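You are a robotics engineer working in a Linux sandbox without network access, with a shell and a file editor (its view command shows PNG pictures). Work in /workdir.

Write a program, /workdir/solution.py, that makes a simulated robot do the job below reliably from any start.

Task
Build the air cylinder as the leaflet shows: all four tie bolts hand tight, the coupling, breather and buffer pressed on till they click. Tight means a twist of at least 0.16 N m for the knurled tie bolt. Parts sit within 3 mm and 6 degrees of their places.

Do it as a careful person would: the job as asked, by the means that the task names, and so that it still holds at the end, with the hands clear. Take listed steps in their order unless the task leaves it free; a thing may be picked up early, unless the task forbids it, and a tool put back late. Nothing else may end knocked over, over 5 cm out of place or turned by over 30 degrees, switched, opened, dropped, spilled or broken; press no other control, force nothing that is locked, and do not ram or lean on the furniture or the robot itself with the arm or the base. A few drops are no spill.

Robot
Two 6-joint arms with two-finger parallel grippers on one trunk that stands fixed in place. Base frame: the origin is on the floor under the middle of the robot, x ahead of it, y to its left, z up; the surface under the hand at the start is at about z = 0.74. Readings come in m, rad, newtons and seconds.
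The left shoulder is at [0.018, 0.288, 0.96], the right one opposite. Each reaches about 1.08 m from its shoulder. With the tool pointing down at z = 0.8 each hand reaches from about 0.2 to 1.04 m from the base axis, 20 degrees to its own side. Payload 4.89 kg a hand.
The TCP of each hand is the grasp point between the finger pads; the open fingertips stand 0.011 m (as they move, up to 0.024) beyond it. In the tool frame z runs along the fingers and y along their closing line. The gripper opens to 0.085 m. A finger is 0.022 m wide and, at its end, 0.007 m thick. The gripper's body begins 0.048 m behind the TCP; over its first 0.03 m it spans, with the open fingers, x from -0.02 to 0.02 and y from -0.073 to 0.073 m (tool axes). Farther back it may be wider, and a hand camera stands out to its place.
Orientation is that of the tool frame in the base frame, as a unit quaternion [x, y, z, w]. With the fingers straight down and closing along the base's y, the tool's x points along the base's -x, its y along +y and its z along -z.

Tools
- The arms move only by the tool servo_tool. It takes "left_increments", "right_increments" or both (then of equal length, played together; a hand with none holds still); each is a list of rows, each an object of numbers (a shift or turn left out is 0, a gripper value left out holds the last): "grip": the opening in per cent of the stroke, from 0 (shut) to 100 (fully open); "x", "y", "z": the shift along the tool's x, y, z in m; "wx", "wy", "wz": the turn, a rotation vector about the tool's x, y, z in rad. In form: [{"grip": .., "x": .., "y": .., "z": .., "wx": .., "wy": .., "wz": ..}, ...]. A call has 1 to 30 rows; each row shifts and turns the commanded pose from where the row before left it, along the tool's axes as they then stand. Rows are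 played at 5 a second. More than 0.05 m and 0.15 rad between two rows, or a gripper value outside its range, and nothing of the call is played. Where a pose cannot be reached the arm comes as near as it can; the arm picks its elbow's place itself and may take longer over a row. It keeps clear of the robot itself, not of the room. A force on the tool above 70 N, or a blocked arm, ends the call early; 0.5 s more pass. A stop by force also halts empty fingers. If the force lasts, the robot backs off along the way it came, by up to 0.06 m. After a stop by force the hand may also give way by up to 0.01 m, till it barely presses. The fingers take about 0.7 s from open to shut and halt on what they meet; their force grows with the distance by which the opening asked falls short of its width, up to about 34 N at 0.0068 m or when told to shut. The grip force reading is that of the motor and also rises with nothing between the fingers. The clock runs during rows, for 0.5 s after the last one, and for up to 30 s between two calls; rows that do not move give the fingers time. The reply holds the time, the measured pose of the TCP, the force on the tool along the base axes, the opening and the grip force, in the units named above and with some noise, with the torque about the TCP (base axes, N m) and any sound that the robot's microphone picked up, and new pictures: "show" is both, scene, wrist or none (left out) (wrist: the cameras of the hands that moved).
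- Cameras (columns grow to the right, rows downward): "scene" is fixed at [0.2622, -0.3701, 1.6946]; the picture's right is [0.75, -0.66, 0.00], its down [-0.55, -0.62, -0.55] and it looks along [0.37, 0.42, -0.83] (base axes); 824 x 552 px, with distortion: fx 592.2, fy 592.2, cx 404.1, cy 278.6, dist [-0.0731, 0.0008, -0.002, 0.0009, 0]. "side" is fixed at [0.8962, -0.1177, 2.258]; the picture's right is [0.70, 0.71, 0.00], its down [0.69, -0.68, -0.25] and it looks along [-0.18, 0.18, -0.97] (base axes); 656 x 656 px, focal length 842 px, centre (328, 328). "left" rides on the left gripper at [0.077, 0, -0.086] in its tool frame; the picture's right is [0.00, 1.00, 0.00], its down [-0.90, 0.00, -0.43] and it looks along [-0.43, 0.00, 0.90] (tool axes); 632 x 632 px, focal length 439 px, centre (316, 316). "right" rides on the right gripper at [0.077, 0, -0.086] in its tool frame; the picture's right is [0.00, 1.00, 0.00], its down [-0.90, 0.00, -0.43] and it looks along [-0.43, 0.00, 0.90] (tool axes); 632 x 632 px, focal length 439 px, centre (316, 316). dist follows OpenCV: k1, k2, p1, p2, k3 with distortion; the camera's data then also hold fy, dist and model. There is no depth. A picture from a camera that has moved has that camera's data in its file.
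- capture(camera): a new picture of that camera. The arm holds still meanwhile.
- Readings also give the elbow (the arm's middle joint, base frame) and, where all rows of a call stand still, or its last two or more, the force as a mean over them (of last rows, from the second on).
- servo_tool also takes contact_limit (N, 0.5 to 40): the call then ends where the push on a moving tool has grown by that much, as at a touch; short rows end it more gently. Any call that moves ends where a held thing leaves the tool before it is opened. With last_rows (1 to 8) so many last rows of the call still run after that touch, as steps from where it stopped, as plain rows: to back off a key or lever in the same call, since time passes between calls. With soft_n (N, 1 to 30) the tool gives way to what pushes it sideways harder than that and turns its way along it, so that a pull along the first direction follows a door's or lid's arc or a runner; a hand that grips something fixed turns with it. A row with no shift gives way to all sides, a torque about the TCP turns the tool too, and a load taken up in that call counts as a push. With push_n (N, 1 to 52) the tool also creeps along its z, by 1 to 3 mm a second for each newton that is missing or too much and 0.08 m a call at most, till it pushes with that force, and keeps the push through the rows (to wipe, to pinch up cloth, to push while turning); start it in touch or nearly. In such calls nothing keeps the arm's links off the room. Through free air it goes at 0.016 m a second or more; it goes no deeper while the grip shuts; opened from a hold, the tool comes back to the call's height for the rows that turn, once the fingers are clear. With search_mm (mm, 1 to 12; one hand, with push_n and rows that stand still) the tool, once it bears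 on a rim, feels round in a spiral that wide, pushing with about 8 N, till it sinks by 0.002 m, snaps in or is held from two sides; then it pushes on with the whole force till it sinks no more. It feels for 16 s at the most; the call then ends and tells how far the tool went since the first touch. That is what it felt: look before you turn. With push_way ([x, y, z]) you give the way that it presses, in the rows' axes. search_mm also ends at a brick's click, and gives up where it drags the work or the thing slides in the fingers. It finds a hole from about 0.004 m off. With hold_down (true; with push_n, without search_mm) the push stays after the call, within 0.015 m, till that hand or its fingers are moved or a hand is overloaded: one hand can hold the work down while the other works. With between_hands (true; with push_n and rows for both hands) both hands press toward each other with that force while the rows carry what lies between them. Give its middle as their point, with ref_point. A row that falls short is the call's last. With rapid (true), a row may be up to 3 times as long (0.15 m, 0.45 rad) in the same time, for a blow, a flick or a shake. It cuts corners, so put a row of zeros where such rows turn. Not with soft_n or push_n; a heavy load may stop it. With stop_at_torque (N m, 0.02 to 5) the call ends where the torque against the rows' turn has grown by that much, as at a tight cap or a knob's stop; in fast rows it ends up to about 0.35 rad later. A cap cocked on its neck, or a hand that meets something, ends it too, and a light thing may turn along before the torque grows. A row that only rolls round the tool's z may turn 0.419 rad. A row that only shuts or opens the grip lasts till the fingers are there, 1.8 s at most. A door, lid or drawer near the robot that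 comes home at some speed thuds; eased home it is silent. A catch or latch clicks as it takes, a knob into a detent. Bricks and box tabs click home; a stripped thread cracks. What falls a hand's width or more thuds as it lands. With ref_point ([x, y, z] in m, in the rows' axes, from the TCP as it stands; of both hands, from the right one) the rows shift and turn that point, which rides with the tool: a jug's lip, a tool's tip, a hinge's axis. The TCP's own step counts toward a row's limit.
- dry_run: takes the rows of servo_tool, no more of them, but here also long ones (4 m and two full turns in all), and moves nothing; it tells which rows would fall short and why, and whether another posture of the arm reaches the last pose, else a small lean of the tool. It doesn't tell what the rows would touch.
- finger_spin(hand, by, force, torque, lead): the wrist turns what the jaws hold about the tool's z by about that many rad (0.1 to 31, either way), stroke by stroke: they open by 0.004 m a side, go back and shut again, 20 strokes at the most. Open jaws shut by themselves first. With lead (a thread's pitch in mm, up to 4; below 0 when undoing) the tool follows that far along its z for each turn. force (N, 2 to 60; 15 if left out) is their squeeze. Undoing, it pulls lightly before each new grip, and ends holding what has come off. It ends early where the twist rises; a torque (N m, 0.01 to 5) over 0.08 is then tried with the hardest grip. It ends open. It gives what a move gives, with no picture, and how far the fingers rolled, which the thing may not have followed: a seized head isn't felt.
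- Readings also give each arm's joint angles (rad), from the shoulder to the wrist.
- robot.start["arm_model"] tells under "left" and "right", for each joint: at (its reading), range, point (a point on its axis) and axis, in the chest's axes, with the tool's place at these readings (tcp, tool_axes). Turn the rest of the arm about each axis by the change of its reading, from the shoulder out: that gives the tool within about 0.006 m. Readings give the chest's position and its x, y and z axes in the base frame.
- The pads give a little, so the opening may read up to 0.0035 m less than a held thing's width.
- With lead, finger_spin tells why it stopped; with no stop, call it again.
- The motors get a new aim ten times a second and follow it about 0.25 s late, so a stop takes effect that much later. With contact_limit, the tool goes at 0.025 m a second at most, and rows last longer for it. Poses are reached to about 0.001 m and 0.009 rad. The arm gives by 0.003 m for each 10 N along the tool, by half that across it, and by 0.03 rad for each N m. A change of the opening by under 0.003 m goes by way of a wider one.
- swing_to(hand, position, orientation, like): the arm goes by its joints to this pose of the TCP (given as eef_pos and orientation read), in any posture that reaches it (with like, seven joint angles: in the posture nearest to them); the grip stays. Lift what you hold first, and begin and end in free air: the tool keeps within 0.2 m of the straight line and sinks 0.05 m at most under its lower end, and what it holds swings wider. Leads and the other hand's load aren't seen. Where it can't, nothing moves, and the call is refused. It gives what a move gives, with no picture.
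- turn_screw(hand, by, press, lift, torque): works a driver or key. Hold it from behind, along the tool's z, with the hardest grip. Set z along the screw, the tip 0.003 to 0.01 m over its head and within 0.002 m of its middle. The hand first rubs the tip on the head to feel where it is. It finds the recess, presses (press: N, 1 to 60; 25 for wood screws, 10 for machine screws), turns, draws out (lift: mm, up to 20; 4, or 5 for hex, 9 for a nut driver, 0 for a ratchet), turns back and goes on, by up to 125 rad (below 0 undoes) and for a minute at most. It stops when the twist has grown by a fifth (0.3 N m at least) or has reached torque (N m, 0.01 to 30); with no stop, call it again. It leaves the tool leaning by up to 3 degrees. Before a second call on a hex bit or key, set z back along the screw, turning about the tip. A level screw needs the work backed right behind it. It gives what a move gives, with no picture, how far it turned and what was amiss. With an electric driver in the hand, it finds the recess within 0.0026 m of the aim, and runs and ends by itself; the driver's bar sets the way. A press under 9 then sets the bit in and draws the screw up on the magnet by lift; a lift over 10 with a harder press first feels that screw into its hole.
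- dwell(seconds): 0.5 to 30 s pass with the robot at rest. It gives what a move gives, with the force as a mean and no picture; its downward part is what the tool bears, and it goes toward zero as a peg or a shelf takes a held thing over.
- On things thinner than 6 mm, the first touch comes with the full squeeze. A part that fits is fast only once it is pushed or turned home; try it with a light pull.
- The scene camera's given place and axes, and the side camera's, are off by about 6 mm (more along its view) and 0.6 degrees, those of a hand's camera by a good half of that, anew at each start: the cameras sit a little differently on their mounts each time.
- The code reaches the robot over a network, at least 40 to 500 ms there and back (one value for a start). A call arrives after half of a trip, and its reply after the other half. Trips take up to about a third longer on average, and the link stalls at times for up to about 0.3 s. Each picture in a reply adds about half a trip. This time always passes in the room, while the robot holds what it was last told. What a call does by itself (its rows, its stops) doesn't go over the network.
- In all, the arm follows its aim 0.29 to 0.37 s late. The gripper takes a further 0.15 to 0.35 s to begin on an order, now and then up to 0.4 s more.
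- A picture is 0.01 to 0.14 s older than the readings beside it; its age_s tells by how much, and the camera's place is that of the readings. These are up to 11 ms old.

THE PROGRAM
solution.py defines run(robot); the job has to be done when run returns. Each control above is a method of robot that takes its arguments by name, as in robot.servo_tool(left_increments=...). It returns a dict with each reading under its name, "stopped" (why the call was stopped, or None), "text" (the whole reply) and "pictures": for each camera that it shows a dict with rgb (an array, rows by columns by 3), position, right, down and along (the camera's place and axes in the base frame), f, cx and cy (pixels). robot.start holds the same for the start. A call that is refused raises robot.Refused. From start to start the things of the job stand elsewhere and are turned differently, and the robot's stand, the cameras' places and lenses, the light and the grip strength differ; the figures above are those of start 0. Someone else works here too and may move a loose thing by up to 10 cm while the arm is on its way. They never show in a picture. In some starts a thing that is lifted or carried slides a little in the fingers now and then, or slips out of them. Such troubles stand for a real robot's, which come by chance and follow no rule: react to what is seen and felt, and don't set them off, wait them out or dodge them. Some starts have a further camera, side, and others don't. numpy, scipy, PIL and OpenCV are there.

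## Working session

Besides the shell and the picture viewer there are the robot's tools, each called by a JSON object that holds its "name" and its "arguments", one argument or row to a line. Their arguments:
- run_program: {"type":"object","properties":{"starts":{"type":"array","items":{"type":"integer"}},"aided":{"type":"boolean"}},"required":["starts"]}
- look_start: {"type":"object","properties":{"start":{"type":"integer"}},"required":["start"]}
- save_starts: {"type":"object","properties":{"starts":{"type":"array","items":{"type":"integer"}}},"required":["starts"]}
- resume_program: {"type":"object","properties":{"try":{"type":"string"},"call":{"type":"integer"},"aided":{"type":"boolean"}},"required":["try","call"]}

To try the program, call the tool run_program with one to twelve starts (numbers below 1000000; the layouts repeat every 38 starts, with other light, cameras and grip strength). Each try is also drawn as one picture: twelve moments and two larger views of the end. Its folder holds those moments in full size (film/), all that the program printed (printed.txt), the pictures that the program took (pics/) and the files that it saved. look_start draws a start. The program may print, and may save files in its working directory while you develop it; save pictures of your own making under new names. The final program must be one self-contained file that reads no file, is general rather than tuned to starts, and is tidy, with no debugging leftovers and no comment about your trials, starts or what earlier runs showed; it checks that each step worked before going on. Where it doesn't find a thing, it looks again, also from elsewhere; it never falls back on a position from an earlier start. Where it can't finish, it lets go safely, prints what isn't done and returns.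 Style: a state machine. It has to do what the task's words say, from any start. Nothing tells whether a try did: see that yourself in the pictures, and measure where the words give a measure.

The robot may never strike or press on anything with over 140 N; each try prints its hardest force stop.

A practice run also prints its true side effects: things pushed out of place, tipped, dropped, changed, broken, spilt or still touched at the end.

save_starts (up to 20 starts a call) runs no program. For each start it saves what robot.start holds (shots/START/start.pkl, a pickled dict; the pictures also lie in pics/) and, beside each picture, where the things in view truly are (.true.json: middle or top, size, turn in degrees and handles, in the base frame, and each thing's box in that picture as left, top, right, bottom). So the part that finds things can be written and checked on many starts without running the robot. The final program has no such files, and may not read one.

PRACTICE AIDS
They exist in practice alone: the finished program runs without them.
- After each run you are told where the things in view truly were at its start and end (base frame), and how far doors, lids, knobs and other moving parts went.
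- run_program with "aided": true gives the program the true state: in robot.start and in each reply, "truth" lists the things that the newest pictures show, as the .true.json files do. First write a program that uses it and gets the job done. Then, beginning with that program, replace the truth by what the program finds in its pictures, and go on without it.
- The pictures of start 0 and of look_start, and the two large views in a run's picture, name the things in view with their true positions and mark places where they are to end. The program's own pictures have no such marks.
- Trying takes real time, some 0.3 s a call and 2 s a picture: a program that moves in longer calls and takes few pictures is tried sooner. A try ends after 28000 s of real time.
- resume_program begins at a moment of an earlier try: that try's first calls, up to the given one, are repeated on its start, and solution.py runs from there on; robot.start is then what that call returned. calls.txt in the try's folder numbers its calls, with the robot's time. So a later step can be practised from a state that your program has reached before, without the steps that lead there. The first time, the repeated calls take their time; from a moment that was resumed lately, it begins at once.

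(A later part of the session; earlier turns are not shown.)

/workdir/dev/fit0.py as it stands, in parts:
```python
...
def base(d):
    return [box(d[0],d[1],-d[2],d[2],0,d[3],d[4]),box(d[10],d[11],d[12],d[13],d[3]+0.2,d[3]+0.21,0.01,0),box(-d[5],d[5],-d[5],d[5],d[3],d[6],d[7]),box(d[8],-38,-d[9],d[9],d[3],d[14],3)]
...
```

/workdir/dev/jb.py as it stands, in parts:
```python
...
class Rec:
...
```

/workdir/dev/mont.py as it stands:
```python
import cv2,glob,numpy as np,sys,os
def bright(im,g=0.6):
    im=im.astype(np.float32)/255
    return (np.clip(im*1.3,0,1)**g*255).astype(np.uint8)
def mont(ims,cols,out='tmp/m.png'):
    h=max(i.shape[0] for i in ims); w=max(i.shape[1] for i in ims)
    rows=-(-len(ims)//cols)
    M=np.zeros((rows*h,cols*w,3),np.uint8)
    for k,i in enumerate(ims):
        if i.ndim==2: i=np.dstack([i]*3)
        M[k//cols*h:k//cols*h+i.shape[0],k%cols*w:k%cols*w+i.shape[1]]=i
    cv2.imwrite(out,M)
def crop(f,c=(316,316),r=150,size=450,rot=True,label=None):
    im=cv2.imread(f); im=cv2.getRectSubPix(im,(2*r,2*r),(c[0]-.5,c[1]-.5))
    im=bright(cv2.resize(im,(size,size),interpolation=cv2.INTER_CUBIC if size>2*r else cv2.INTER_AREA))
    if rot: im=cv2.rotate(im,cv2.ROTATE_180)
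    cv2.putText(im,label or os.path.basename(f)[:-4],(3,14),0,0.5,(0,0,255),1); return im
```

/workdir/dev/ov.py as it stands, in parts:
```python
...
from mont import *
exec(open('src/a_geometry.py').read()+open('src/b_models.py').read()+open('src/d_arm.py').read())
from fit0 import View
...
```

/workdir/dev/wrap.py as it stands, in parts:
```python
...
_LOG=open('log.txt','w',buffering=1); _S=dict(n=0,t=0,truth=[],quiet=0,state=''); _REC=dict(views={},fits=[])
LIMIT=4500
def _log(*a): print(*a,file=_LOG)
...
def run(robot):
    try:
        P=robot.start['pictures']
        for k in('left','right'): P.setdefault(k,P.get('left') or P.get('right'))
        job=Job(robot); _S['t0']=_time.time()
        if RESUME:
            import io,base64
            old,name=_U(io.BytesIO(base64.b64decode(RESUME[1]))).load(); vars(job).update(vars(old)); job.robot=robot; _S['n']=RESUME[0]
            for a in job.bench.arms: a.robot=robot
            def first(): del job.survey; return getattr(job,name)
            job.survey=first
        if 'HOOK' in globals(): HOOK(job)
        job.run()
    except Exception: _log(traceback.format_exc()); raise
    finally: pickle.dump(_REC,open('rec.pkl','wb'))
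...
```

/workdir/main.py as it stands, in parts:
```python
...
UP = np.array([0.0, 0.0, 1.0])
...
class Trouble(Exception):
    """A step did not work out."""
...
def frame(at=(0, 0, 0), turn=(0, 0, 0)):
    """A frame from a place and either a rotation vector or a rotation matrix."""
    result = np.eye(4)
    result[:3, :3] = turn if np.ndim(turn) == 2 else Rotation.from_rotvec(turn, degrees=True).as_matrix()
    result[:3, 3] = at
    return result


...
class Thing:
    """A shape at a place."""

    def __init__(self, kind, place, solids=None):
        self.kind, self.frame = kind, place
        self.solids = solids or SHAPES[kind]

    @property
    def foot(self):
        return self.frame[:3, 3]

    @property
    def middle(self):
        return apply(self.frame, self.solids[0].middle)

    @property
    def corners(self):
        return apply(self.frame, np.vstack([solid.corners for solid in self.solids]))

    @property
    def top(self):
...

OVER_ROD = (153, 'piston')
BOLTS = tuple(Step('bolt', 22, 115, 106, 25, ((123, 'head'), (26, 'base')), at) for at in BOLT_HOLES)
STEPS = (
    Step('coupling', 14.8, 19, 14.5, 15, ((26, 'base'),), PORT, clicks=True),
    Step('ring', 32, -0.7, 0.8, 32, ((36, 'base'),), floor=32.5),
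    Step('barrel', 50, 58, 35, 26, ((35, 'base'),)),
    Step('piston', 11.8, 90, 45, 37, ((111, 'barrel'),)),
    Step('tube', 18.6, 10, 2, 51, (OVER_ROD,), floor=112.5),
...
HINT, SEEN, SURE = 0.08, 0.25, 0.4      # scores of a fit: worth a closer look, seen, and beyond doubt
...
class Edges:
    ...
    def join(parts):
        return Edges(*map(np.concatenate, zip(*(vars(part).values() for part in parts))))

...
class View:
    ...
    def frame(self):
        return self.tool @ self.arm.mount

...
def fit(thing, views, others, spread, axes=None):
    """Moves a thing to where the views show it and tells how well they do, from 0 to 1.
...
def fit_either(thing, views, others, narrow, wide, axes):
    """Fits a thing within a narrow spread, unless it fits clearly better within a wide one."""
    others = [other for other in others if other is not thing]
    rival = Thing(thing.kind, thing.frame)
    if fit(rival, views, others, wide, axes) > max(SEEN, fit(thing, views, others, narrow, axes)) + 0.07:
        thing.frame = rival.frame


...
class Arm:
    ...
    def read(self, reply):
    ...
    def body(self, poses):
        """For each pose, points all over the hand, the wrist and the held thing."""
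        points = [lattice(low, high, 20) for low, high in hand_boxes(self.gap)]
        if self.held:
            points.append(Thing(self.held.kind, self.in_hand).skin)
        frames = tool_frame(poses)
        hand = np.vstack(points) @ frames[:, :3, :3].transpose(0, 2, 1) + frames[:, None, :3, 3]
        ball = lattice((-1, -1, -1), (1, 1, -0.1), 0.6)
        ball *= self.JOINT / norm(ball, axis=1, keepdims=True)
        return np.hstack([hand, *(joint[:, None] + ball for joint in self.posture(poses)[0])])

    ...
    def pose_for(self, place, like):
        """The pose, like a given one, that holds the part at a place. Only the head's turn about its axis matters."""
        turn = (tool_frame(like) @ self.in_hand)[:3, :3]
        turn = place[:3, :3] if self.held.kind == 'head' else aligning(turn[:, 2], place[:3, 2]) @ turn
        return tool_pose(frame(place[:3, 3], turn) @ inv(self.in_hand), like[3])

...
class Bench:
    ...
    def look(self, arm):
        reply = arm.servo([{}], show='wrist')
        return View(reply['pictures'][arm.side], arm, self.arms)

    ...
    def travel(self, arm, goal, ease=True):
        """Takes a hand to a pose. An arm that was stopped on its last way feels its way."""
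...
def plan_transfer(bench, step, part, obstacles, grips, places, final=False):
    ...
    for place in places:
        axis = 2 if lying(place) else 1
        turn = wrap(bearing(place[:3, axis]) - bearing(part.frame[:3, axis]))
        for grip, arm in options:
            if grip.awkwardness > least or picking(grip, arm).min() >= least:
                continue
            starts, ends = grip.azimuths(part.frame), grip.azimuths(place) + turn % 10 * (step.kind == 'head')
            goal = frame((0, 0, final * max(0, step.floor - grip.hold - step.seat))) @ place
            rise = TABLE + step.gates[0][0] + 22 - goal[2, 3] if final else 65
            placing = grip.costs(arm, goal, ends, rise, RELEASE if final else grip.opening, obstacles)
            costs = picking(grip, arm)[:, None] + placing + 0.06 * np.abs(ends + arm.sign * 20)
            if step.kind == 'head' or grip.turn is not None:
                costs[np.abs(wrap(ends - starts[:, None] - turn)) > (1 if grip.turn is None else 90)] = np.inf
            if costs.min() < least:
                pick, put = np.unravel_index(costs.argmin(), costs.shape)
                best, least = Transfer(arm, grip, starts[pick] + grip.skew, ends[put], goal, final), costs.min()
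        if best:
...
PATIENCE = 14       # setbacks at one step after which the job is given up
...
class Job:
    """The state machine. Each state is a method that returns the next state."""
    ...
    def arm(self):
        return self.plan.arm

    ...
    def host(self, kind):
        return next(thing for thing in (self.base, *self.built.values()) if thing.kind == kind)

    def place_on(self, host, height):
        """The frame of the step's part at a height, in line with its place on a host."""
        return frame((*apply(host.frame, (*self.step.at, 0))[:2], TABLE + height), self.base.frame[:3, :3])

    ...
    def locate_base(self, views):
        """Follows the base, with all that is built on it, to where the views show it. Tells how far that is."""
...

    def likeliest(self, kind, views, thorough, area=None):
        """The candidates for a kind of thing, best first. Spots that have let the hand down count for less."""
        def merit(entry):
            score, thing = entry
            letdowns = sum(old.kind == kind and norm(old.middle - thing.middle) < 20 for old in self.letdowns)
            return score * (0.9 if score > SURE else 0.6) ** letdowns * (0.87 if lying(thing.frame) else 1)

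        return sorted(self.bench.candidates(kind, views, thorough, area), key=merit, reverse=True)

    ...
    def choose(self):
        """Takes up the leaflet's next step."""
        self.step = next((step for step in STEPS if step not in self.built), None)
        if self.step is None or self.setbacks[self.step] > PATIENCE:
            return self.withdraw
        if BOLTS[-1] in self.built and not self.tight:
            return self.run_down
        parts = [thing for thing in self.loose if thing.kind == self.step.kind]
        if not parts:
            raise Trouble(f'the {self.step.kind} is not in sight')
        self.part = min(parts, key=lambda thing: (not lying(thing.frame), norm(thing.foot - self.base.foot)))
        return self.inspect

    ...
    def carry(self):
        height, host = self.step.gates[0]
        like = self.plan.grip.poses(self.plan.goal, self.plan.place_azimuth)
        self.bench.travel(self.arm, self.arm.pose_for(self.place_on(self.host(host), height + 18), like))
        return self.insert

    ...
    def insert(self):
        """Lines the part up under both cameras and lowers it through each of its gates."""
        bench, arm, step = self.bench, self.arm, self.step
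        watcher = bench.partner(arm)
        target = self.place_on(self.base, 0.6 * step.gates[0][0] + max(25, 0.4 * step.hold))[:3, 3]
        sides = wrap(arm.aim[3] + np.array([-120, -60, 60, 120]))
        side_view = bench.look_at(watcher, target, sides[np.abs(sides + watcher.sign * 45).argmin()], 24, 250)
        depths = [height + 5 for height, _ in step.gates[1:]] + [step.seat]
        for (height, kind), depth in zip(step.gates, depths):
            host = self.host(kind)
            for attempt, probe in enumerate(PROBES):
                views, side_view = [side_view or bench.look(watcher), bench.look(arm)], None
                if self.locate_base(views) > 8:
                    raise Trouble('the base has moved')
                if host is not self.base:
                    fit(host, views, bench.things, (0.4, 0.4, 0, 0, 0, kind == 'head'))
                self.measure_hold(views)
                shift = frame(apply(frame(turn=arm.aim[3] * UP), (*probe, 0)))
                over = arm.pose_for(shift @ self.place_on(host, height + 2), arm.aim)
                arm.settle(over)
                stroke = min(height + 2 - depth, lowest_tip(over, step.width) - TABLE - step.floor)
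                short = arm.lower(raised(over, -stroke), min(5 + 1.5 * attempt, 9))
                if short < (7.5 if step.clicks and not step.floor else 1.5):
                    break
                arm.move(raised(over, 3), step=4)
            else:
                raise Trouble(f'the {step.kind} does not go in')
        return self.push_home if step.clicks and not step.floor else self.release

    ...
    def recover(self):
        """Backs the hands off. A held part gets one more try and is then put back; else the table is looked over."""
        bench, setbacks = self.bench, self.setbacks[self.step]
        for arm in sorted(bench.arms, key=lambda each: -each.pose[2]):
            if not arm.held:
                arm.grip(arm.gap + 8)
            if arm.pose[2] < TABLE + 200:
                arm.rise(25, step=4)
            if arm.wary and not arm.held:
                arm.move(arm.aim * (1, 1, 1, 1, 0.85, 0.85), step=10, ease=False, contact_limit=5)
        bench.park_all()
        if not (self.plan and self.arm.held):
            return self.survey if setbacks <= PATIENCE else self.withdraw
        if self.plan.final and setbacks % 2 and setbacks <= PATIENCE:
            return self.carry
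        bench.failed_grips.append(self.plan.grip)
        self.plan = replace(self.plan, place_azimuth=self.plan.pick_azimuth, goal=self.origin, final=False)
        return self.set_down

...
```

View /workdir/runs/034_start80/film.png

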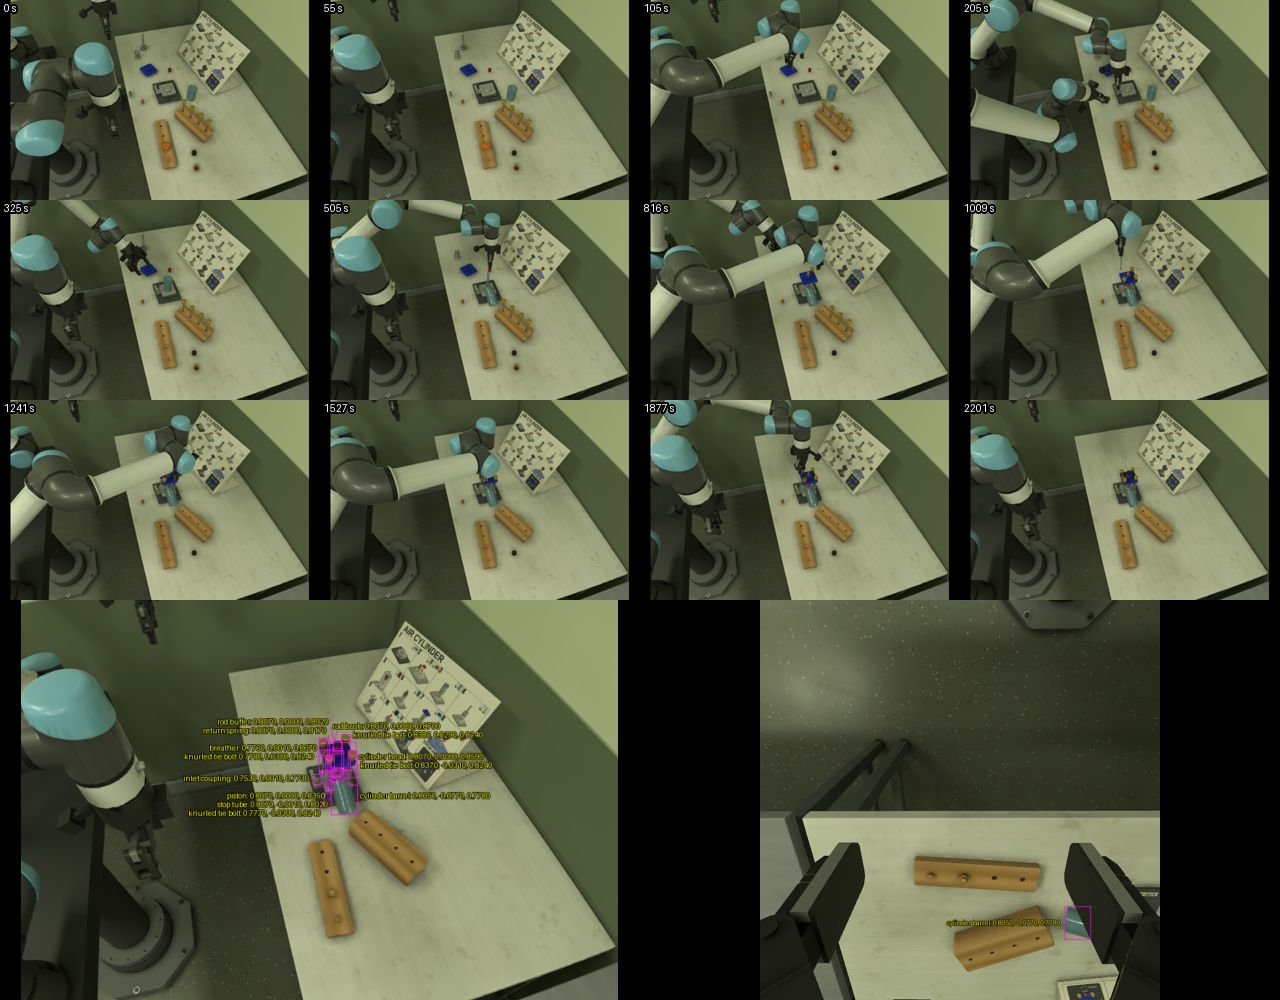

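```bash
cd /workdir && python - <<'E'
import glob,re,collections
S=collections.defaultdict(list); D=collections.defaultdict(list)
for f in sorted(glob.glob('runs/02[47]_*/log.txt')+glob.glob('runs/03[34]_*/log.txt')):
    L=open(f).read().split('\n')
    for i,l in enumerate(L):
        if l.startswith('INSERT'):
            k=l.split()[1]; got=False
            for m in L[i+1:i+6]:
                r=re.match(r'\s+fit\d+ (\w+) ([\d.]+) at .* d \[(.*?)\]',m)
                if not r: break
                if r[1] not in('base',k): S[k,r[1]].append((float(r[2]),f[5:16]))
                if r[1]==k and not got: got=True; D[k].append((float(r[3].split()[2]),f[5:16]))
for k,v in S.items(): print(k,len(v),sorted(v)[:5])
for k,v in D.items(): print(k,sorted(v)[:4])
E
W=140 ./lg 034_start82 | awk '/^INSPECT breather/{f=1} /^SET_DOWN/{if(f)exit} f' | sed "s/{'contact_limit': \([0-9.]*\)}/cl\1/" | grep -v 'head 0' | head -52; cat dev/t_fit.py; cat dev/jb.py
```

```text
('piston', 'barrel') 49 [(0.02, '034_start80'), (0.02, '034_start80'), (0.41, '034_start93'), (0.45, '033_start54'), (0.45, '034_start87')]
('tube', 'piston') 48 [(0.57, '034_start93'), (0.59, '024_start21'), (0.59, '033_start51'), (0.59, '033_start54'), (0.59, '033_start59')]
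('spring', 'piston') 47 [(0.59, '033_start54'), (0.59, '033_start59'), (0.61, '033_start51'), (0.62, '027_start23'), (0.63, '033_start45')]
('head', 'piston') 47 [(0.49, '033_start56'), (0.49, '034_start79'), (0.55, '024_start18'), (0.55, '033_start85'), (0.56, '027_start41')]
('bush', 'piston') 49 [(0.0, '024_start11'), (0.2, '024_start5/'), (0.25, '024_start4/'), (0.26, '024_start21'), (0.27, '027_start23')]
('bolt', 'head') 184 [(0.54, '033_start54'), (0.56, '033_start65'), (0.57, '033_start54'), (0.57, '033_start65'), (0.57, '034_start77')]
('breather', 'head') 50 [(0.54, '027_start57'), (0.54, '033_start54'), (0.54, '034_start80'), (0.56, '024_start5/'), (0.56, '033_start65')]
('buffer', 'piston') 44 [(0.33, '024_start4/'), (0.39, '027_start14'), (0.39, '027_start23'), (0.4, '033_start54'), (0.4, '034_start95')]
coupling [(-12.2, '027_start57'), (-4.0, '033_start56'), (-2.5, '024_start11'), (-2.3, '024_start15')]
ring [(-2.7, '033_start46'), (-0.5, '027_start11'), (-0.4, '027_start48'), (-0.4, '033_start54')]
barrel [(-3.3, '034_start88'), (-2.5, '033_start51'), (-1.8, '027_start48'), (-0.6, '033_start62')]
piston [(-9.0, '034_start80'), (-1.4, '027_start48'), (-1.1, '027_start26'), (-1.0, '024_start20')]
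tube [(-1.7, '034_start95'), (-1.6, '027_start14'), (-0.7, '034_start81'), (-0.6, '027_start47')]
spring [(-3.4, '033_start58'), (-3.2, '024_start20'), (-3.2, '024_start8/'), (-2.5, '027_start41')]
head [(-6.2, '033_start62'), (-4.4, '034_start79'), (-4.3, '024_start6/'), (-4.0, '024_start11')]
bush [(-3.0, '027_start57'), (-2.5, '024_start11'), (-2.3, '027_start11'), (-1.8, '033_start56')]
bolt [(-9.5, '027_start48'), (-2.4, '027_start15'), (-1.6, '024_start15'), (-1.5, '034_start79')]
breather [(-2.7, '034_start82'), (-0.7, '034_start82'), (-0.5, '033_start58'), (-0.4, '033_start62')]
buffer [(-5.5, '027_start14'), (-4.6, '034_start80'), (-4.4, '034_start87'), (-4.1, '033_start54')]
INSPECT breather #951 t=2194
 cand breather 0.45 [624 -275 740.] L0 ; 0.12 [730 -213 765.] L92 ;
 untangle 0.45>0.53 [624 -275 741.] L2 
APPROACH breather #957 t=2223
 plan right 10 10 -80 
GRASP breather #959 t=2240
 fit240 breather 0.43 at [624.1 -275.1 741 ] d [-0.2 0.3 0 ] lean 1.5 
 #962 r cl5 [622.8 -275.9 783.6 10 11.6 0 ] F [0.7 -0.4 0.6] T-0.01 gap 30.5
 fit241 breather 0.45 at [624.2 -275.3 741 ] d [0.1 -0.2 0 ] lean 1.5 
 #969 r {} [621.9 -275.4 783.4 10 11.1 -0 ] F [-0.1 -0.2 0 ] T0.03 gap 14.5
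CARRY breather #970 t=2258
INSERT breather #972 t=2268
 fit244 breather 0.34 at [773.7 50.4 879.3] d [0 0.3 0 ] lean 0.8 
 fit245 breather 0.34 at [773.9 50.2 879 ] d [0.2 0.1 -0.3] lean 0.3 
 #979 r cl5.0 [774.1 50.5 900.6 -80.3 9.5 0.3] F [0.4 -1.3 -0.1] T0.02 gap 14.5
RELEASE breather #979 t=2282
PRESS breather #981 t=2285
 #982 r {} [773.3 51.4 927.1 -79.7 9.6 0.3] F [0 -0.1 0 ] T0.01 gap 0.0
 #983 r cl3 [773.8 50.7 907.7 -79.7 9.6 0.3] F [0.1 -0.2 0.8] T0.00 gap 0.0 heard: snap r6 CONTACT
VERIFY breather #984 t=2291
 fit247 breather 0.38 at [774.8 49.5 852.5] d [0 -0.5 0.5] lean 0.1 
INSPECT buffer #987 t=2296
APPROACH buffer #990 t=2306
 plan left 0 -20 -20 
GRASP buffer #992 t=2313
 fit249 buffer 0.67 at [700 188.3 740 ] d [0.1 -0.2 0 ] lean 0.0 
 #995 l cl5 [700.3 188.4 770.3 -20.2 -0.1 -0 ] F [-0.4 0.1 0.2] T0.01 gap 38.4
 fit250 buffer 0.54 at [700.1 188.1 740 ] d [0.1 -0.2 0 ] lean 0.0 
 #999 l {} [700.3 188.4 770.3 -19.7 -0.1 -0 ] F [-0 0.1 0 ] T0.01 gap 22.0
CARRY buffer #1000 t=2328
INSERT buffer #1001 t=2334
 fit252 piston 0.53 at [805.4 50.3 776.6] d [-0.1 -0.4 0 ] lean 0.2 
 fit253 buffer 0.57 at [806.6 50.7 908.6] d [1.2 -0.5 -2.6] lean 1.7 
 fit254 buffer 0.55 at [805.1 51.3 912 ] d [-0.3 0.1 0.8] lean 0.3 
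 #1009 l cl5.0 [806.5 50.1 915.1 -19.9 0.4 -0.1] F [-2 -0.4 3.6] T-0.02 gap 22.0 heard: snap
PUSH_HOME buffer #1009 t=2350
RELEASE buffer #1009 t=2350
VERIFY buffer #1011 t=2354
 fit256 buffer 0.62 at [805.6 50 884.4] d [-0 0.2 0.4] lean 0.1 
WITHDRAW #1014 t=2358
REPORT #1016 t=2367
from jb import *
ims=[]
for a in sys.argv[1:]:
    run,*fs=a.split(':'); r=Rec(run)
    for i in fs:
        f,t,V,O=r.fit(int(i)); t.frame=f['f1']
        for v in V: ims.append(draw(v,t,O,size=260,r=max(45,np.ptp(t.corners[:,2])*0.8)*v.scale(t.middle),label=f'{run[9:]} f{i} v{v.n} {v.arm.side}'))
show(ims,4)
import sys,pickle,json,glob,os; sys.path.insert(0,'/workdir')
import main; from main import *
np.set_printoptions(suppress=True,precision=1,linewidth=200)
class U(pickle.Unpickler):
    def persistent_load(s,i): return getattr(main,i,None) or (SHAPES[i[1:]] if i[0]=='S' else STEPS[int(i[1:])])
def job(run,n):
    J=U(open(f'/workdir/runs/{run}/job_{n}.pkl','rb')).load()[0]; vars(J.bench).setdefault('failed_grips',[]); return J
import types
from mont import mont
cv2.setNumThreads(1)
class Rec:
    def __init__(s,run):
        s.run=run; s.R=pickle.load(open(f'/workdir/runs/{run}/rec.pkl','rb')); s.fits=s.R['fits']; s.cache={}
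        fs=sorted((f for f in glob.glob(f'/workdir/runs/{run}/pics/*.png') if f.endswith(('left.png','right.png'))),key=lambda f:int(os.path.basename(f).split('_')[0]))
        s.files=dict(zip(s.R['views'],fs[-len(s.R['views']):]))
    def view(s,n):
        if n not in s.cache:
            d=s.R['views'][n]; f=s.files[n]; assert d['side'] in f; J=json.load(open(f[:-3]+'json'))
            J['rgb']=cv2.imread(f)[...,::-1]; arm=types.SimpleNamespace(side=d['side'],mount=d['mount'],nominal_mount=d['mount'],frame=d['tool'])
            v=View(J,arm,[types.SimpleNamespace(frame=a,gap=g) for a,g in d['hands']]); v.tool=d['tool']; v.truth=d['truth']; v.n=n; v.state=d['state']; s.cache[n]=v
        return s.cache[n]
    def fit(s,i):
        f=s.fits[i]; return f,Thing(f['kind'],f['f0']),[s.view(n) for n in f['views']],[Thing(*o) for o in f['others']]
def truth(thing,views):
    c=thing.corners; c=(c.min(0)+c.max(0))/2
    T=[t for v in views[::-1] for t in v.truth if t['name'].split()[-1]==thing.kind]
    if not T: return np.full(3,np.nan),None
    t=min(T,key=lambda t:norm(np.array(t['centre'])*1000-c)); return c-np.array(t['centre'])*1000,t
def draw(v,thing,others=(),size=240,r=None,label='',dots=True):
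    f=v.project(thing.corners); c=(f.min(0)+f.max(0))/2; r=r or np.ptp(f,axis=0).max()*0.6+5
    k=size/2/r; M=np.array([[k,0,size/2-k*c[0]],[0,k,size/2-k*c[1]]])
    im=(cv2.warpAffine(v.image[...,::-1],M,(size,size),flags=cv2.INTER_CUBIC).clip(0,1.3)**0.7*210).astype(np.uint8)
    e=dots and v.trace(thing,[o for o in others if o is not thing],3)
    if e:
        w=e.matches(np.zeros(len(e.points)),2)[1]/e.weights
        for p,q in zip(e.pixels,w): cv2.circle(im,tuple(((M@[*p,1])*16).astype(int).tolist()),12,(0,255,0) if q>.3 else (255,0,255),-1,cv2.LINE_AA,4)
    im=cv2.rotate(im,cv2.ROTATE_180); cv2.putText(im,label,(3,12),0,0.4,(0,0,255),1); return im
def show(ims,cols): mont(ims,cols,'/workdir/tmp/m.png')
```

```bash
cd /workdir && cp -r src tmp/src_034 && python - <<'E'
def ed(p,*pairs):
    s=open(p).read()
    for a,b in zip(pairs[::2],pairs[1::2]):
        assert s.count(a)==1,a
        s=s.replace(a,b)
    open(p,'w').write(s)
ed('src/b_models.py',"""OVER_ROD = (153, 'piston')
""","""SAG = Counter(coupling=5, barrel=15, piston=15)     # extra room under parts that can slide far in the fingers
OVER_ROD = (153, 'piston')
""")
ed('src/c_vision.py','''    """Fits a thing within a narrow spread, unless it fits clearly better within a wide one."""
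    others = [other for other in others if other is not thing]
    rival = Thing(thing.kind, thing.frame)
    if fit(rival, views, others, wide, axes) > max(SEEN, fit(thing, views, others, narrow, axes)) + 0.07:
        thing.frame = rival.frame
''','''    """Fits a held thing within a narrow spread, unless it fits clearly better within a wide one or lower down."""
    others = [other for other in others if other is not thing]
    rivals = [Thing(thing.kind, thing.frame @ frame(-sag * UP)) for sag in {0, SAG[thing.kind]}]
    scores = [fit(rival, views, others, wide, axes) for rival in rivals]
    if max(scores) > max(SEEN, fit(thing, views, others, narrow, axes)) + 0.07:
        thing.frame = rivals[np.argmax(scores)].frame
''')
ed('src/d_arm.py',"""            points.append(Thing(self.held.kind, self.in_hand).skin)
""","""            points += [Thing(self.held.kind, self.in_hand @ frame(-sag * UP)).skin for sag in {0, SAG[self.held.kind]}]
""")
ed('src/e_bench.py',"step.gates[0][0] + 22 - goal","step.gates[0][0] + 22 + SAG[step.kind] - goal")
ed('src/f_job.py',
"""        self.bench.travel(self.arm, self.arm.pose_for(self.place_on(self.host(host), height + 18), like))
""","""        place = self.place_on(self.host(host), height + 18 + SAG[self.step.kind])
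        self.bench.travel(self.arm, self.arm.pose_for(place, like))
""",
"""    @property
    def loose(self):""","""    @property
    def next_step(self):
        return next((step for step in STEPS if step not in self.built), None)

    @property
    def loose(self):""",
"self.step = next((step for step in STEPS if step not in self.built), None)","self.step = self.next_step",
"if self.plan.final and setbacks % 2 and setbacks <= PATIENCE:","if self.plan.final and self.step is self.next_step and setbacks % 2 and setbacks <= PATIENCE:",
"""    def likeliest(self,""",'''    def check_stack(self, views):
        """Till the head is on, parts can be knocked off the base. If the last one is gone, its step is due again."""
        steps = [step for step in self.built if step.kind in ('ring', 'barrel', 'piston', 'head')]
        if not steps or steps[-1].kind == 'head':
            return
        top = self.built[steps[-1]]
        others = [thing for thing in self.bench.things if thing is not top]
        if fit(Thing(top.kind, top.frame), views, others, (1, 1, 0, 0, 0, 0)) < SEEN / 2:
            fallen = [self.built.pop(step, None) for step in STEPS[STEPS.index(steps[-1]):]]
            self.bench.things = [thing for thing in others if thing not in fallen]
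            raise Trouble(f'the {top.kind} is no longer in its place')

    def likeliest(self,''',
"""        depths = [height + 5""","""        views = [side_view, bench.look(arm)]
        depths = [height + 5""",
"""                views, side_view = [side_view or bench.look(watcher), bench.look(arm)], None
                if self.locate_base(views) > 8:
                    raise Trouble('the base has moved')
""","""                first = not attempt and depth == depths[0]
                views = views if first else [bench.look(watcher), bench.look(arm)]
                if self.locate_base(views) > 8:
                    raise Trouble('the base has moved')
                if first:
                    self.check_stack(views)
""")
E
./mk 034_start80 149; awk 'length>120' main.py
cat > dev/t_sag.py <<'E'
from jb import *
from multiprocessing import Pool
def one(run):
    r=Rec(run); out=[]; done=set()
    for i,f in enumerate(r.fits):
        k=f['kind']
        if f['state']=='insert' and k in SAG and f['spread'][2]==5 and k not in done:
            done.add(k); f,t,V,O=r.fit(i); nar=r.fits[i+1]
            old=f['f1'] if f['score']>max(SEEN,nar['score'])+0.07 else nar['f1']
            fit_either(t,V,O,nar['spread'],f['spread'],*f['axes'])
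            if norm((t.frame-old)[:3,3])>0.3: out.append(f"{k} old {(old-f['f0'])[:3,3]} new {(t.frame-f['f0'])[:3,3]}")
            if k=='barrel':
                ring=next(o for o in O if o.kind=='ring'); out.append(f"ring {fit(ring,V,O+[t],(1,1,0,0,0,0)):.2f}")
    return run+' '+'; '.join(out)
runs=[os.path.basename(p) for p in sorted(glob.glob('/workdir/runs/03[34]_*')+glob.glob('/workdir/runs/027_*'))]
with Pool(os.cpu_count()) as p: print('\n'.join(p.map(one,runs)))
E
cd dev && time python t_sag.py; cd ..; W=140 ./lg 034_start82 | awk '/^APPROACH breather/{f=1} /^SET_DOWN/{if(f)exit} f' | sed "s/{'contact_limit': \([0-9.]*\)}/cl\1/" | head -62
```

```text
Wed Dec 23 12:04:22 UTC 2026
027_start11 ring 0.74
027_start14 ring 0.82
027_start15 ring 0.74
027_start22 ring 0.64
027_start23 ring 0.72
027_start25 ring 0.78
027_start26 ring 0.71
027_start39 ring 0.70
027_start41 ring 0.79
027_start47 ring 0.71
027_start48 ring 0.74
027_start57 coupling old [  2.3   0.2 -12.2] new [ 1.3  0.2 -8.9]; ring 0.65
033_start38 ring 0.80
033_start40 ring 0.66
033_start45 ring 0.64
033_start46 ring 0.69
033_start51 ring 0.71
033_start54 ring 0.63
033_start56 ring 0.70
033_start58 ring 0.68
033_start59 ring 0.63
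033_start62 ring 0.79
033_start65 ring 0.66
033_start85 ring 0.64
034_start77 ring 0.65
034_start79 ring 0.67
034_start80 ring 0.68; piston old [-0.   2.4 -9. ] new [  2.6   4.8 -17.5]
034_start81 ring 0.64
034_start82 ring 0.79
034_start86 ring 0.76
034_start87 ring 0.75
034_start88 ring 0.72
034_start90 ring 0.79
034_start91 ring 0.79
034_start93 ring 0.74
034_start95 ring 0.68
APPROACH breather #810 t=1894
 plan right 30 10 60 
GRASP breather #812 t=1903
 fit183 breather 0.50 at [614.4 -277.1 740 ] d [0.3 0.5 0 ] lean 0.0 
 #815 r cl5 [606.7 -278.2 782.7 9.7 29.9 0.1] F [0.2 0.7 -0.1] T0.00 gap 31.4
 fit184 breather 0.51 at [616.1 -276.9 740 ] d [1.6 0.2 0 ] lean 0.0 
 #822 r {} [609.6 -277.7 783.6 10 30 -0.4] F [0 -0.1 -0 ] T0.02 gap 14.7
CARRY breather #823 t=1922
INSERT breather #825 t=1932
 fit186 head 0.69 at [804.7 49.8 845.3] d [-0.9 0.3 0 ] lean 0.3 
 fit187 breather 0.37 at [776.1 50.4 877.1] d [0.8 1.7 -2.7] lean 6.1 
 fit188 breather 0.33 at [775 48.7 878.9] d [-0.2 0.1 -0.9] lean 0.9 
 #831 r cl5.0 [771.2 44.7 905.2 59.5 30.8 0.2] F [-1 2.5 1.2] T0.00 gap 14.7 r3 CONTACT
 fit190 head 0.70 at [804.9 50 845.3] d [0 -0 0.] lean 0.3 
 fit191 breather 0.35 at [775 50.5 867 ] d [0.8 1.4 -1.6] lean 6.5 
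 fit192 breather 0.29 at [774.2 49.4 868.5] d [0 0.2 -0.1] lean 0.3 
 #837 r cl6.5 [771.3 44.2 905.3 59.3 31 0.6] F [2.9 3.1 5.6] T0.03 gap 14.7
 fit194 head 0.69 at [804.8 50.1 845.3] d [-0 0 0.] lean 0.3 
 fit195 breather 0.35 at [775.3 51.8 865.6] d [1.1 1.6 -1.7] lean 5.2 
 fit196 breather 0.29 at [774.6 50.6 867 ] d [0.3 0.3 -0.2] lean 0.0 
 #845 r cl8.0 [770.6 44.9 905 59.2 30.9 0.9] F [0.5 1.2 4.1] T0.01 gap 14.7
 fit198 head 0.70 at [804.7 49.9 845.3] d [0 -0 0.] lean 0.3 
 fit199 breather 0.34 at [773.8 52.7 867.3] d [0.7 1.1 -1.4] lean 5.1 
 fit200 breather 0.31 at [773.3 52 868.4] d [0.3 0.4 -0.3] lean 0.2 
 #851 r cl9 [771.1 41.9 906.5 59.6 31.2 1.2] F [0.1 0.3 6.9] T0.00 gap 14.7
 fit202 head 0.71 at [804.7 49.8 845.3] d [-0 0 0.] lean 0.3 
 fit203 breather 0.34 at [774.7 50.4 866.5] d [0.5 0.8 -1.1] lean 5.0 
 fit204 breather 0.30 at [774.4 50.1 867.4] d [0.3 0.5 -0.2] lean 0.3 
 #857 r cl9 [769.9 42.2 906.4 59 31.1 1.2] F [-0.7 -0.5 6.7] T0.02 gap 14.7
 fit206 head 0.72 at [804.8 49.9 845.3] d [0 -0 0.] lean 0.3 
 fit207 breather 0.34 at [773.3 51.4 866.5] d [0.2 0.4 -0.9] lean 4.9 
 fit208 breather 0.32 at [773.3 51.3 867.2] d [0.2 0.3 -0.2] lean 0.9 
 #865 r cl9 [769.1 40.5 906.3 59.1 31.5 1 ] F [-0.9 0.1 6.4] T0.02 gap 14.7
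!! TROUBLE Trouble('the breather does not go in')
RECOVER breather #866 t=2005
CARRY breather #870 t=2014
INSERT breather #871 t=2017
 fit210 head 0.71 at [804.6 49.8 845.3] d [-0 0 0.] lean 0.3 
 fit211 breather 0.36 at [773.9 50.2 880.4] d [0 0 -0.7] lean 4.1 
 fit212 breather 0.34 at [774 50.3 880.8] d [0 0.1 -0.3] lean 1.3 
 #876 r cl5.0 [768.7 39.8 906.5 58.9 32.7 1.5] F [-0.1 -0.1 0.8] T0.02 gap 14.7 r3 CONTACT
 fit214 head 0.71 at [804.9 49.9 845.3] d [0.1 0 0 ] lean 0.3 
 fit215 breather 0.34 at [773.7 50.8 867.8] d [-0.1 -0.2 -0.4] lean 3.9 
 fit216 breather 0.32 at [773.8 51.1 868.1] d [0.1 0 -0.1] lean 0.7 
 #884 r cl6.5 [769.2 39 906.4 58.8 33.3 1.6] F [1.6 0.4 0.4] T0.02 gap 14.7 r3 CONTACT
 fit218 head 0.72 at [805 49.9 845.3] d [0 0 0.] lean 0.3 
 fit219 breather 0.33 at [774.2 49.8 867.7] d [-0.1 -0.3 -0.3] lean 3.2 
 fit220 breather 0.33 at [774.3 50 868 ] d [0 -0 -0.1] lean 0.7 
 #892 r cl8.0 [767.2 40 906.4 59.1 33.9 1.4] F [0.2 0.4 1.7] T0.03 gap 14.7 r3 CONTACT
 fit222 head 0.72 at [804.7 49.9 845.3] d [-0 -0 0.] lean 0.3 
 fit223 breather 0.33 at [773.6 50.1 867.2] d [-0.1 0 -0.3] lean 2.8 
 fit224 breather 0.32 at [773.6 50.1 867.5] d [-0.1 0 -0 ] lean 0.6 
 #900 r cl9 [769.8 38.4 906.2 59.2 35 1.5] F [-1 -0.1 7.1] T0.02 gap 14.7
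 fit226 head 0.73 at [804.9 49.8 845.3] d [-0 -0 0.] lean 0.3 
 fit227 breather 0.31 at [775 49.2 867.5] d [-0.1 -0.4 -0.3] lean 2.5 
 fit228 breather 0.30 at [775.1 49.3 867.7] d [-0 -0.2 -0.1] lean 0.3 
 #906 r cl9 [769.1 39.2 906.1 59.4 35.4 1.2] F [-0.5 -0.6 7.2] T0.01 gap 14.7
 fit230 head 0.72 at [804.7 50.1 845.3] d [0.1 0.1 0 ] lean 0.3 
 fit231 breather 0.34 at [774.1 51.1 867.7] d [-0.1 -0.1 -0.1] lean 1.7 
 fit232 breather 0.33 at [774.1 51.2 867.9] d [-0.1 0 -0 ] lean 0.2 
 #912 r cl9 [767.8 37.3 906 59 35.6 1.3] F [-0.3 1 6.5] T-0.01 gap 14.7
!! TROUBLE Trouble('the breather does not go in')
real	0m30.344s
user	0m56.399s
sys	0m0.618s
```

```bash
cd /workdir && sed -i 's/^SAG = Counter(coupling=5, barrel=15, piston=15)     #/SAG = Counter(barrel=15, piston=15)     #/' src/b_models.py && cat > tmp/hook.py <<'E'
def HOOK(job):
    c=job.choose
    def choose():
        return None if job.next_step.kind=='tube' else c()
    job.choose=choose
E
HOOK=tmp/hook.py ./mk 034_start80 149
```

```text
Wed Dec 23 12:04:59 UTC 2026
```

{"name": "resume_program", "arguments": {
  "try": "034_start80",
  "call": 149
}}

```text
start 80: the program crashed; ended at 361 s after 0 calls; force stops 0; side effects: cy piston is still touched; picture: runs/035_start80/film.png
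truly, at the start (base frame, m): cushion ring middle [0.699, -0.328, 0.766], turned -94.0 degrees; cylinder barrel middle [0.917, -0.076, 0.782], turned 148.0 degrees; piston middle [0.762, 0.423, 0.798], turned 55.0 degrees; stop tube middle [0.867, 0.157, 0.751], turned -122.0 degrees; return spring middle [0.7, 0.338, 0.767], turned -168.0 degrees; cylinder head middle [0.741, 0.192, 0.755], turned 20.0 degrees; rod bush middle [0.799, -0.457, 0.748], turned 54.0 degrees; knurled tie bolt middle [0.83, -0.177, 0.81], turned -64.0 degrees; knurled tie bolt middle [0.854, -0.222, 0.81], turned -64.0 degrees; knurled tie bolt middle [0.877, -0.269, 0.81], turned -64.0 degrees; knurled tie bolt middle [0.898, -0.311, 0.81], turned -64.0 degrees; inlet coupling middle [0.599, 0.024, 0.758], turned -16.0 degrees; breather middle [0.652, -0.042, 0.755], turned 171.0 degrees; rod buffer middle [0.816, -0.387, 0.748], turned 55.0 degrees; fittings board middle [0.701, -0.303, 0.754], turned -94.0 degrees
truly, at the end (base frame, m): cushion ring middle [0.805, 0.0, 0.775], turned -84.0 degrees; cylinder barrel middle [0.805, -0.025, 0.815], turned 150.0 degrees; piston middle [0.807, 0.001, 0.909], turned 36.0 degrees; stop tube middle [0.867, 0.157, 0.751], turned -122.0 degrees; return spring middle [0.7, 0.338, 0.767], turned -168.0 degrees; cylinder head middle [0.741, 0.192, 0.755], turned 20.0 degrees; rod bush middle [0.799, -0.457, 0.748], turned 54.0 degrees; knurled tie bolt middle [0.83, -0.177, 0.81], turned -64.0 degrees; knurled tie bolt middle [0.854, -0.222, 0.81], turned -64.0 degrees; knurled tie bolt middle [0.877, -0.269, 0.81], turned -64.0 degrees; knurled tie bolt middle [0.898, -0.311, 0.81], turned -64.0 degrees; inlet coupling middle [0.752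, 0.0, 0.773], turned 3.0 degrees; breather middle [0.652, -0.042, 0.755], turned 171.0 degrees; rod buffer middle [0.816, -0.387, 0.748], turned 55.0 degrees; cylinder base middle [0.8, 0.0, 0.758], turned -90.0 degrees; bolt stand middle [0.865, -0.245, 0.765], turned -64.0 degrees
Traceback (most recent call last):
  File "solution.py", line 2103, in run
    job=Job(robot); _S['t0']=_time.time()
  File "solution.py", line 1466, in __init__
    self.bench = Bench(robot)
                 ~~~~~^^^^^^^
  File "solution.py", line 976, in __init__
    self.arms = Arm(robot, 'left'), Arm(robot, 'right')
                ~~~^^^^^^^^^^^^^^^
  File "solution.py", line 746, in __init__
    self.nominal_mount = inv(self.frame) @ camera_frame(start['pictures'][side])
                                           ~~~~~~~~~~~~^^^^^^^^^^^^^^^^^^^^^^^^^
  File "solution.py", line 328, in camera_frame
    axes = Rotation.from_matrix(np.array([picture['right'], picture['down'], picture['along']]).T)
                                          ~~~~~~~^^^^^^^^^
TypeError: 'NoneType' object is not subscriptable
```

```bash
cd /workdir; W=160 ./lg 035_start80 | head -150
```

```text
Traceback (most recent call last):
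 File "solution.py", line 2103, in run
 job=Job(robot); _S['t0']=_time.time()
 File "solution.py", line 1466, in __init__
 self.bench = Bench(robot)
 ~~~~~^^^^^^^
 File "solution.py", line 976, in __init__
 self.arms = Arm(robot, 'left'), Arm(robot, 'right')
 ~~~^^^^^^^^^^^^^^^
 File "solution.py", line 746, in __init__
 self.nominal_mount = inv(self.frame) @ camera_frame(start['pictures'][side])
 ~~~~~~~~~~~~^^^^^^^^^^^^^^^^^^^^^^^^^
 File "solution.py", line 328, in camera_frame
 axes = Rotation.from_matrix(np.array([picture['right'], picture['down'], picture['along']]).T)
 ~~~~~~~^^^^^^^^^
TypeError: 'NoneType' object is not subscriptable
```

```bash
cd /workdir && sed -i "s/P.setdefault(k,P.get('left') or P.get('right'))/P.setdefault(k,P.get('left') or P.get('right') or dict(right=[1,0,0],down=[0,1,0],along=[0,0,1],position=[0,0,0]))/" dev/wrap.py && sed -i 's/^LIMIT=4500/LIMIT=900 if "HOOK" in open(__file__).read().split("Bench.untangle=_quiet")[-1] else 4500/' dev/wrap.py && HOOK=tmp/hook.py ./mk 034_start80 149
```

```text
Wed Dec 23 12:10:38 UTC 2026
```

{"name": "resume_program", "arguments": {
  "try": "034_start80",
  "call": 149
}}

```text
start 80: the program crashed; ended at 361 s after 0 calls; force stops 0; side effects: cy piston is still touched; picture: runs/036_start80/film.png
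truly, at the start (base frame, m): cushion ring middle [0.699, -0.328, 0.766], turned -94.0 degrees; cylinder barrel middle [0.917, -0.076, 0.782], turned 148.0 degrees; piston middle [0.762, 0.423, 0.798], turned 55.0 degrees; stop tube middle [0.867, 0.157, 0.751], turned -122.0 degrees; return spring middle [0.7, 0.338, 0.767], turned -168.0 degrees; cylinder head middle [0.741, 0.192, 0.755], turned 20.0 degrees; rod bush middle [0.799, -0.457, 0.748], turned 54.0 degrees; knurled tie bolt middle [0.83, -0.177, 0.81], turned -64.0 degrees; knurled tie bolt middle [0.854, -0.222, 0.81], turned -64.0 degrees; knurled tie bolt middle [0.877, -0.269, 0.81], turned -64.0 degrees; knurled tie bolt middle [0.898, -0.311, 0.81], turned -64.0 degrees; inlet coupling middle [0.599, 0.024, 0.758], turned -16.0 degrees; breather middle [0.652, -0.042, 0.755], turned 171.0 degrees; rod buffer middle [0.816, -0.387, 0.748], turned 55.0 degrees; fittings board middle [0.701, -0.303, 0.754], turned -94.0 degrees
truly, at the end (base frame, m): cushion ring middle [0.805, 0.0, 0.775], turned -84.0 degrees; cylinder barrel middle [0.805, -0.025, 0.815], turned 150.0 degrees; piston middle [0.807, 0.001, 0.909], turned 36.0 degrees; stop tube middle [0.867, 0.157, 0.751], turned -122.0 degrees; return spring middle [0.7, 0.338, 0.767], turned -168.0 degrees; cylinder head middle [0.741, 0.192, 0.755], turned 20.0 degrees; rod bush middle [0.799, -0.457, 0.748], turned 54.0 degrees; knurled tie bolt middle [0.83, -0.177, 0.81], turned -64.0 degrees; knurled tie bolt middle [0.854, -0.222, 0.81], turned -64.0 degrees; knurled tie bolt middle [0.877, -0.269, 0.81], turned -64.0 degrees; knurled tie bolt middle [0.898, -0.311, 0.81], turned -64.0 degrees; inlet coupling middle [0.752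, 0.0, 0.773], turned 3.0 degrees; breather middle [0.652, -0.042, 0.755], turned 171.0 degrees; rod buffer middle [0.816, -0.387, 0.748], turned 55.0 degrees; cylinder base middle [0.8, 0.0, 0.758], turned -90.0 degrees; bolt stand middle [0.865, -0.245, 0.765], turned -64.0 degrees
Traceback (most recent call last):
  File "solution.py", line 1480, in run
    state = state()
  File "solution.py", line 2081, in g
    _dump(self,f"job_{_S['n']}.pkl",name); self.robot=rb; self.views=V
    ~~~~~^^^^^^^^^^^^^^^^^^^^^^^^^^^^^^^^
  File "solution.py", line 2097, in _dump
    with open(f,'wb') as o: _P(o).dump((job,name))
                            ~~~~~~~~~~^^^^^^^^^^^^
AttributeError: Can't get local object 'HOOK.<locals>.choose'

During handling of the above exception, another exception occurred:

Traceback (most recent call last):
  File "solution.py", line 2111, in run
    job.run()
    ~~~~~~~^^
  File "solution.py", line 1481, in run
    except (Trouble, self.robot.Refused, ValueError) as trouble:
                     ^^^^^^^^^^^^^^^^^^
AttributeError: 'NoneType' object has no attribute 'Refused'
```

```bash
cd /workdir; W=160 ./lg 036_start80 | head -150
```

```text
INSERT piston #149 t=0
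Traceback (most recent call last):
 File "solution.py", line 1480, in run
 state = state()
 File "solution.py", line 2081, in g
 _dump(self,f"job_{_S['n']}.pkl",name); self.robot=rb; self.views=V
 ~~~~~^^^^^^^^^^^^^^^^^^^^^^^^^^^^^^^^
 File "solution.py", line 2097, in _dump
 with open(f,'wb') as o: _P(o).dump((job,name))
 ~~~~~~~~~~^^^^^^^^^^^^
AttributeError: Can't get local object 'HOOK.<locals>.choose'

During handling of the above exception, another exception occurred:

Traceback (most recent call last):
 File "solution.py", line 2111, in run
 job.run()
 ~~~~~~~^^
 File "solution.py", line 1481, in run
 except (Trouble, self.robot.Refused, ValueError) as trouble:
 ^^^^^^^^^^^^^^^^^^
AttributeError: 'NoneType' object has no attribute 'Refused'
```

```bash
cd /workdir && cat > tmp/hook.py <<'E'
def HOOK(job):
    c=Job.choose
    Job.choose=lambda self: None if self.next_step.kind=='tube' else c(self)
LIMIT=600
E
sed -i 's/^LIMIT=900.*/LIMIT=4500/' dev/wrap.py; HOOK=tmp/hook.py ./mk 034_start80 149
```

```text
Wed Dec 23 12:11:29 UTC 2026
```

{"name": "resume_program", "arguments": {
  "try": "034_start80",
  "call": 149
}}

```text
start 80: the program ran to its end; ended at 733 s after 141 calls; force stops 0; side effects: none; picture: runs/037_start80/film.png
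truly, at the start (base frame, m): cushion ring middle [0.699, -0.328, 0.766], turned -94.0 degrees; cylinder barrel middle [0.917, -0.076, 0.782], turned 148.0 degrees; piston middle [0.762, 0.423, 0.798], turned 55.0 degrees; stop tube middle [0.867, 0.157, 0.751], turned -122.0 degrees; return spring middle [0.7, 0.338, 0.767], turned -168.0 degrees; cylinder head middle [0.741, 0.192, 0.755], turned 20.0 degrees; rod bush middle [0.799, -0.457, 0.748], turned 54.0 degrees; knurled tie bolt middle [0.83, -0.177, 0.81], turned -64.0 degrees; knurled tie bolt middle [0.854, -0.222, 0.81], turned -64.0 degrees; knurled tie bolt middle [0.877, -0.269, 0.81], turned -64.0 degrees; knurled tie bolt middle [0.898, -0.311, 0.81], turned -64.0 degrees; inlet coupling middle [0.599, 0.024, 0.758], turned -16.0 degrees; breather middle [0.652, -0.042, 0.755], turned 171.0 degrees; rod buffer middle [0.816, -0.387, 0.748], turned 55.0 degrees; fittings board middle [0.701, -0.303, 0.754], turned -94.0 degrees
truly, at the end (base frame, m): cushion ring middle [0.805, 0.0, 0.775], turned -84.0 degrees; cylinder barrel middle [0.805, 0.0, 0.808], turned 93.0 degrees; piston middle [0.804, 0.001, 0.835], turned 37.0 degrees; stop tube middle [0.867, 0.157, 0.751], turned -122.0 degrees; return spring middle [0.7, 0.338, 0.767], turned -168.0 degrees; cylinder head middle [0.741, 0.192, 0.755], turned 20.0 degrees; rod bush middle [0.799, -0.457, 0.748], turned 54.0 degrees; knurled tie bolt middle [0.83, -0.177, 0.81], turned -64.0 degrees; knurled tie bolt middle [0.854, -0.222, 0.81], turned -64.0 degrees; knurled tie bolt middle [0.877, -0.269, 0.81], turned -64.0 degrees; knurled tie bolt middle [0.898, -0.311, 0.81], turned -64.0 degrees; inlet coupling middle [0.751, 0.0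, 0.773], turned 3.0 degrees; breather middle [0.652, -0.042, 0.755], turned 171.0 degrees; rod buffer middle [0.816, -0.387, 0.748], turned 55.0 degrees; cylinder base middle [0.8, 0.0, 0.758], turned -90.0 degrees; fittings board middle [0.701, -0.303, 0.754], turned -94.0 degrees
Setback: the barrel is no longer in its place
Setback: the barrel is not in sight
```

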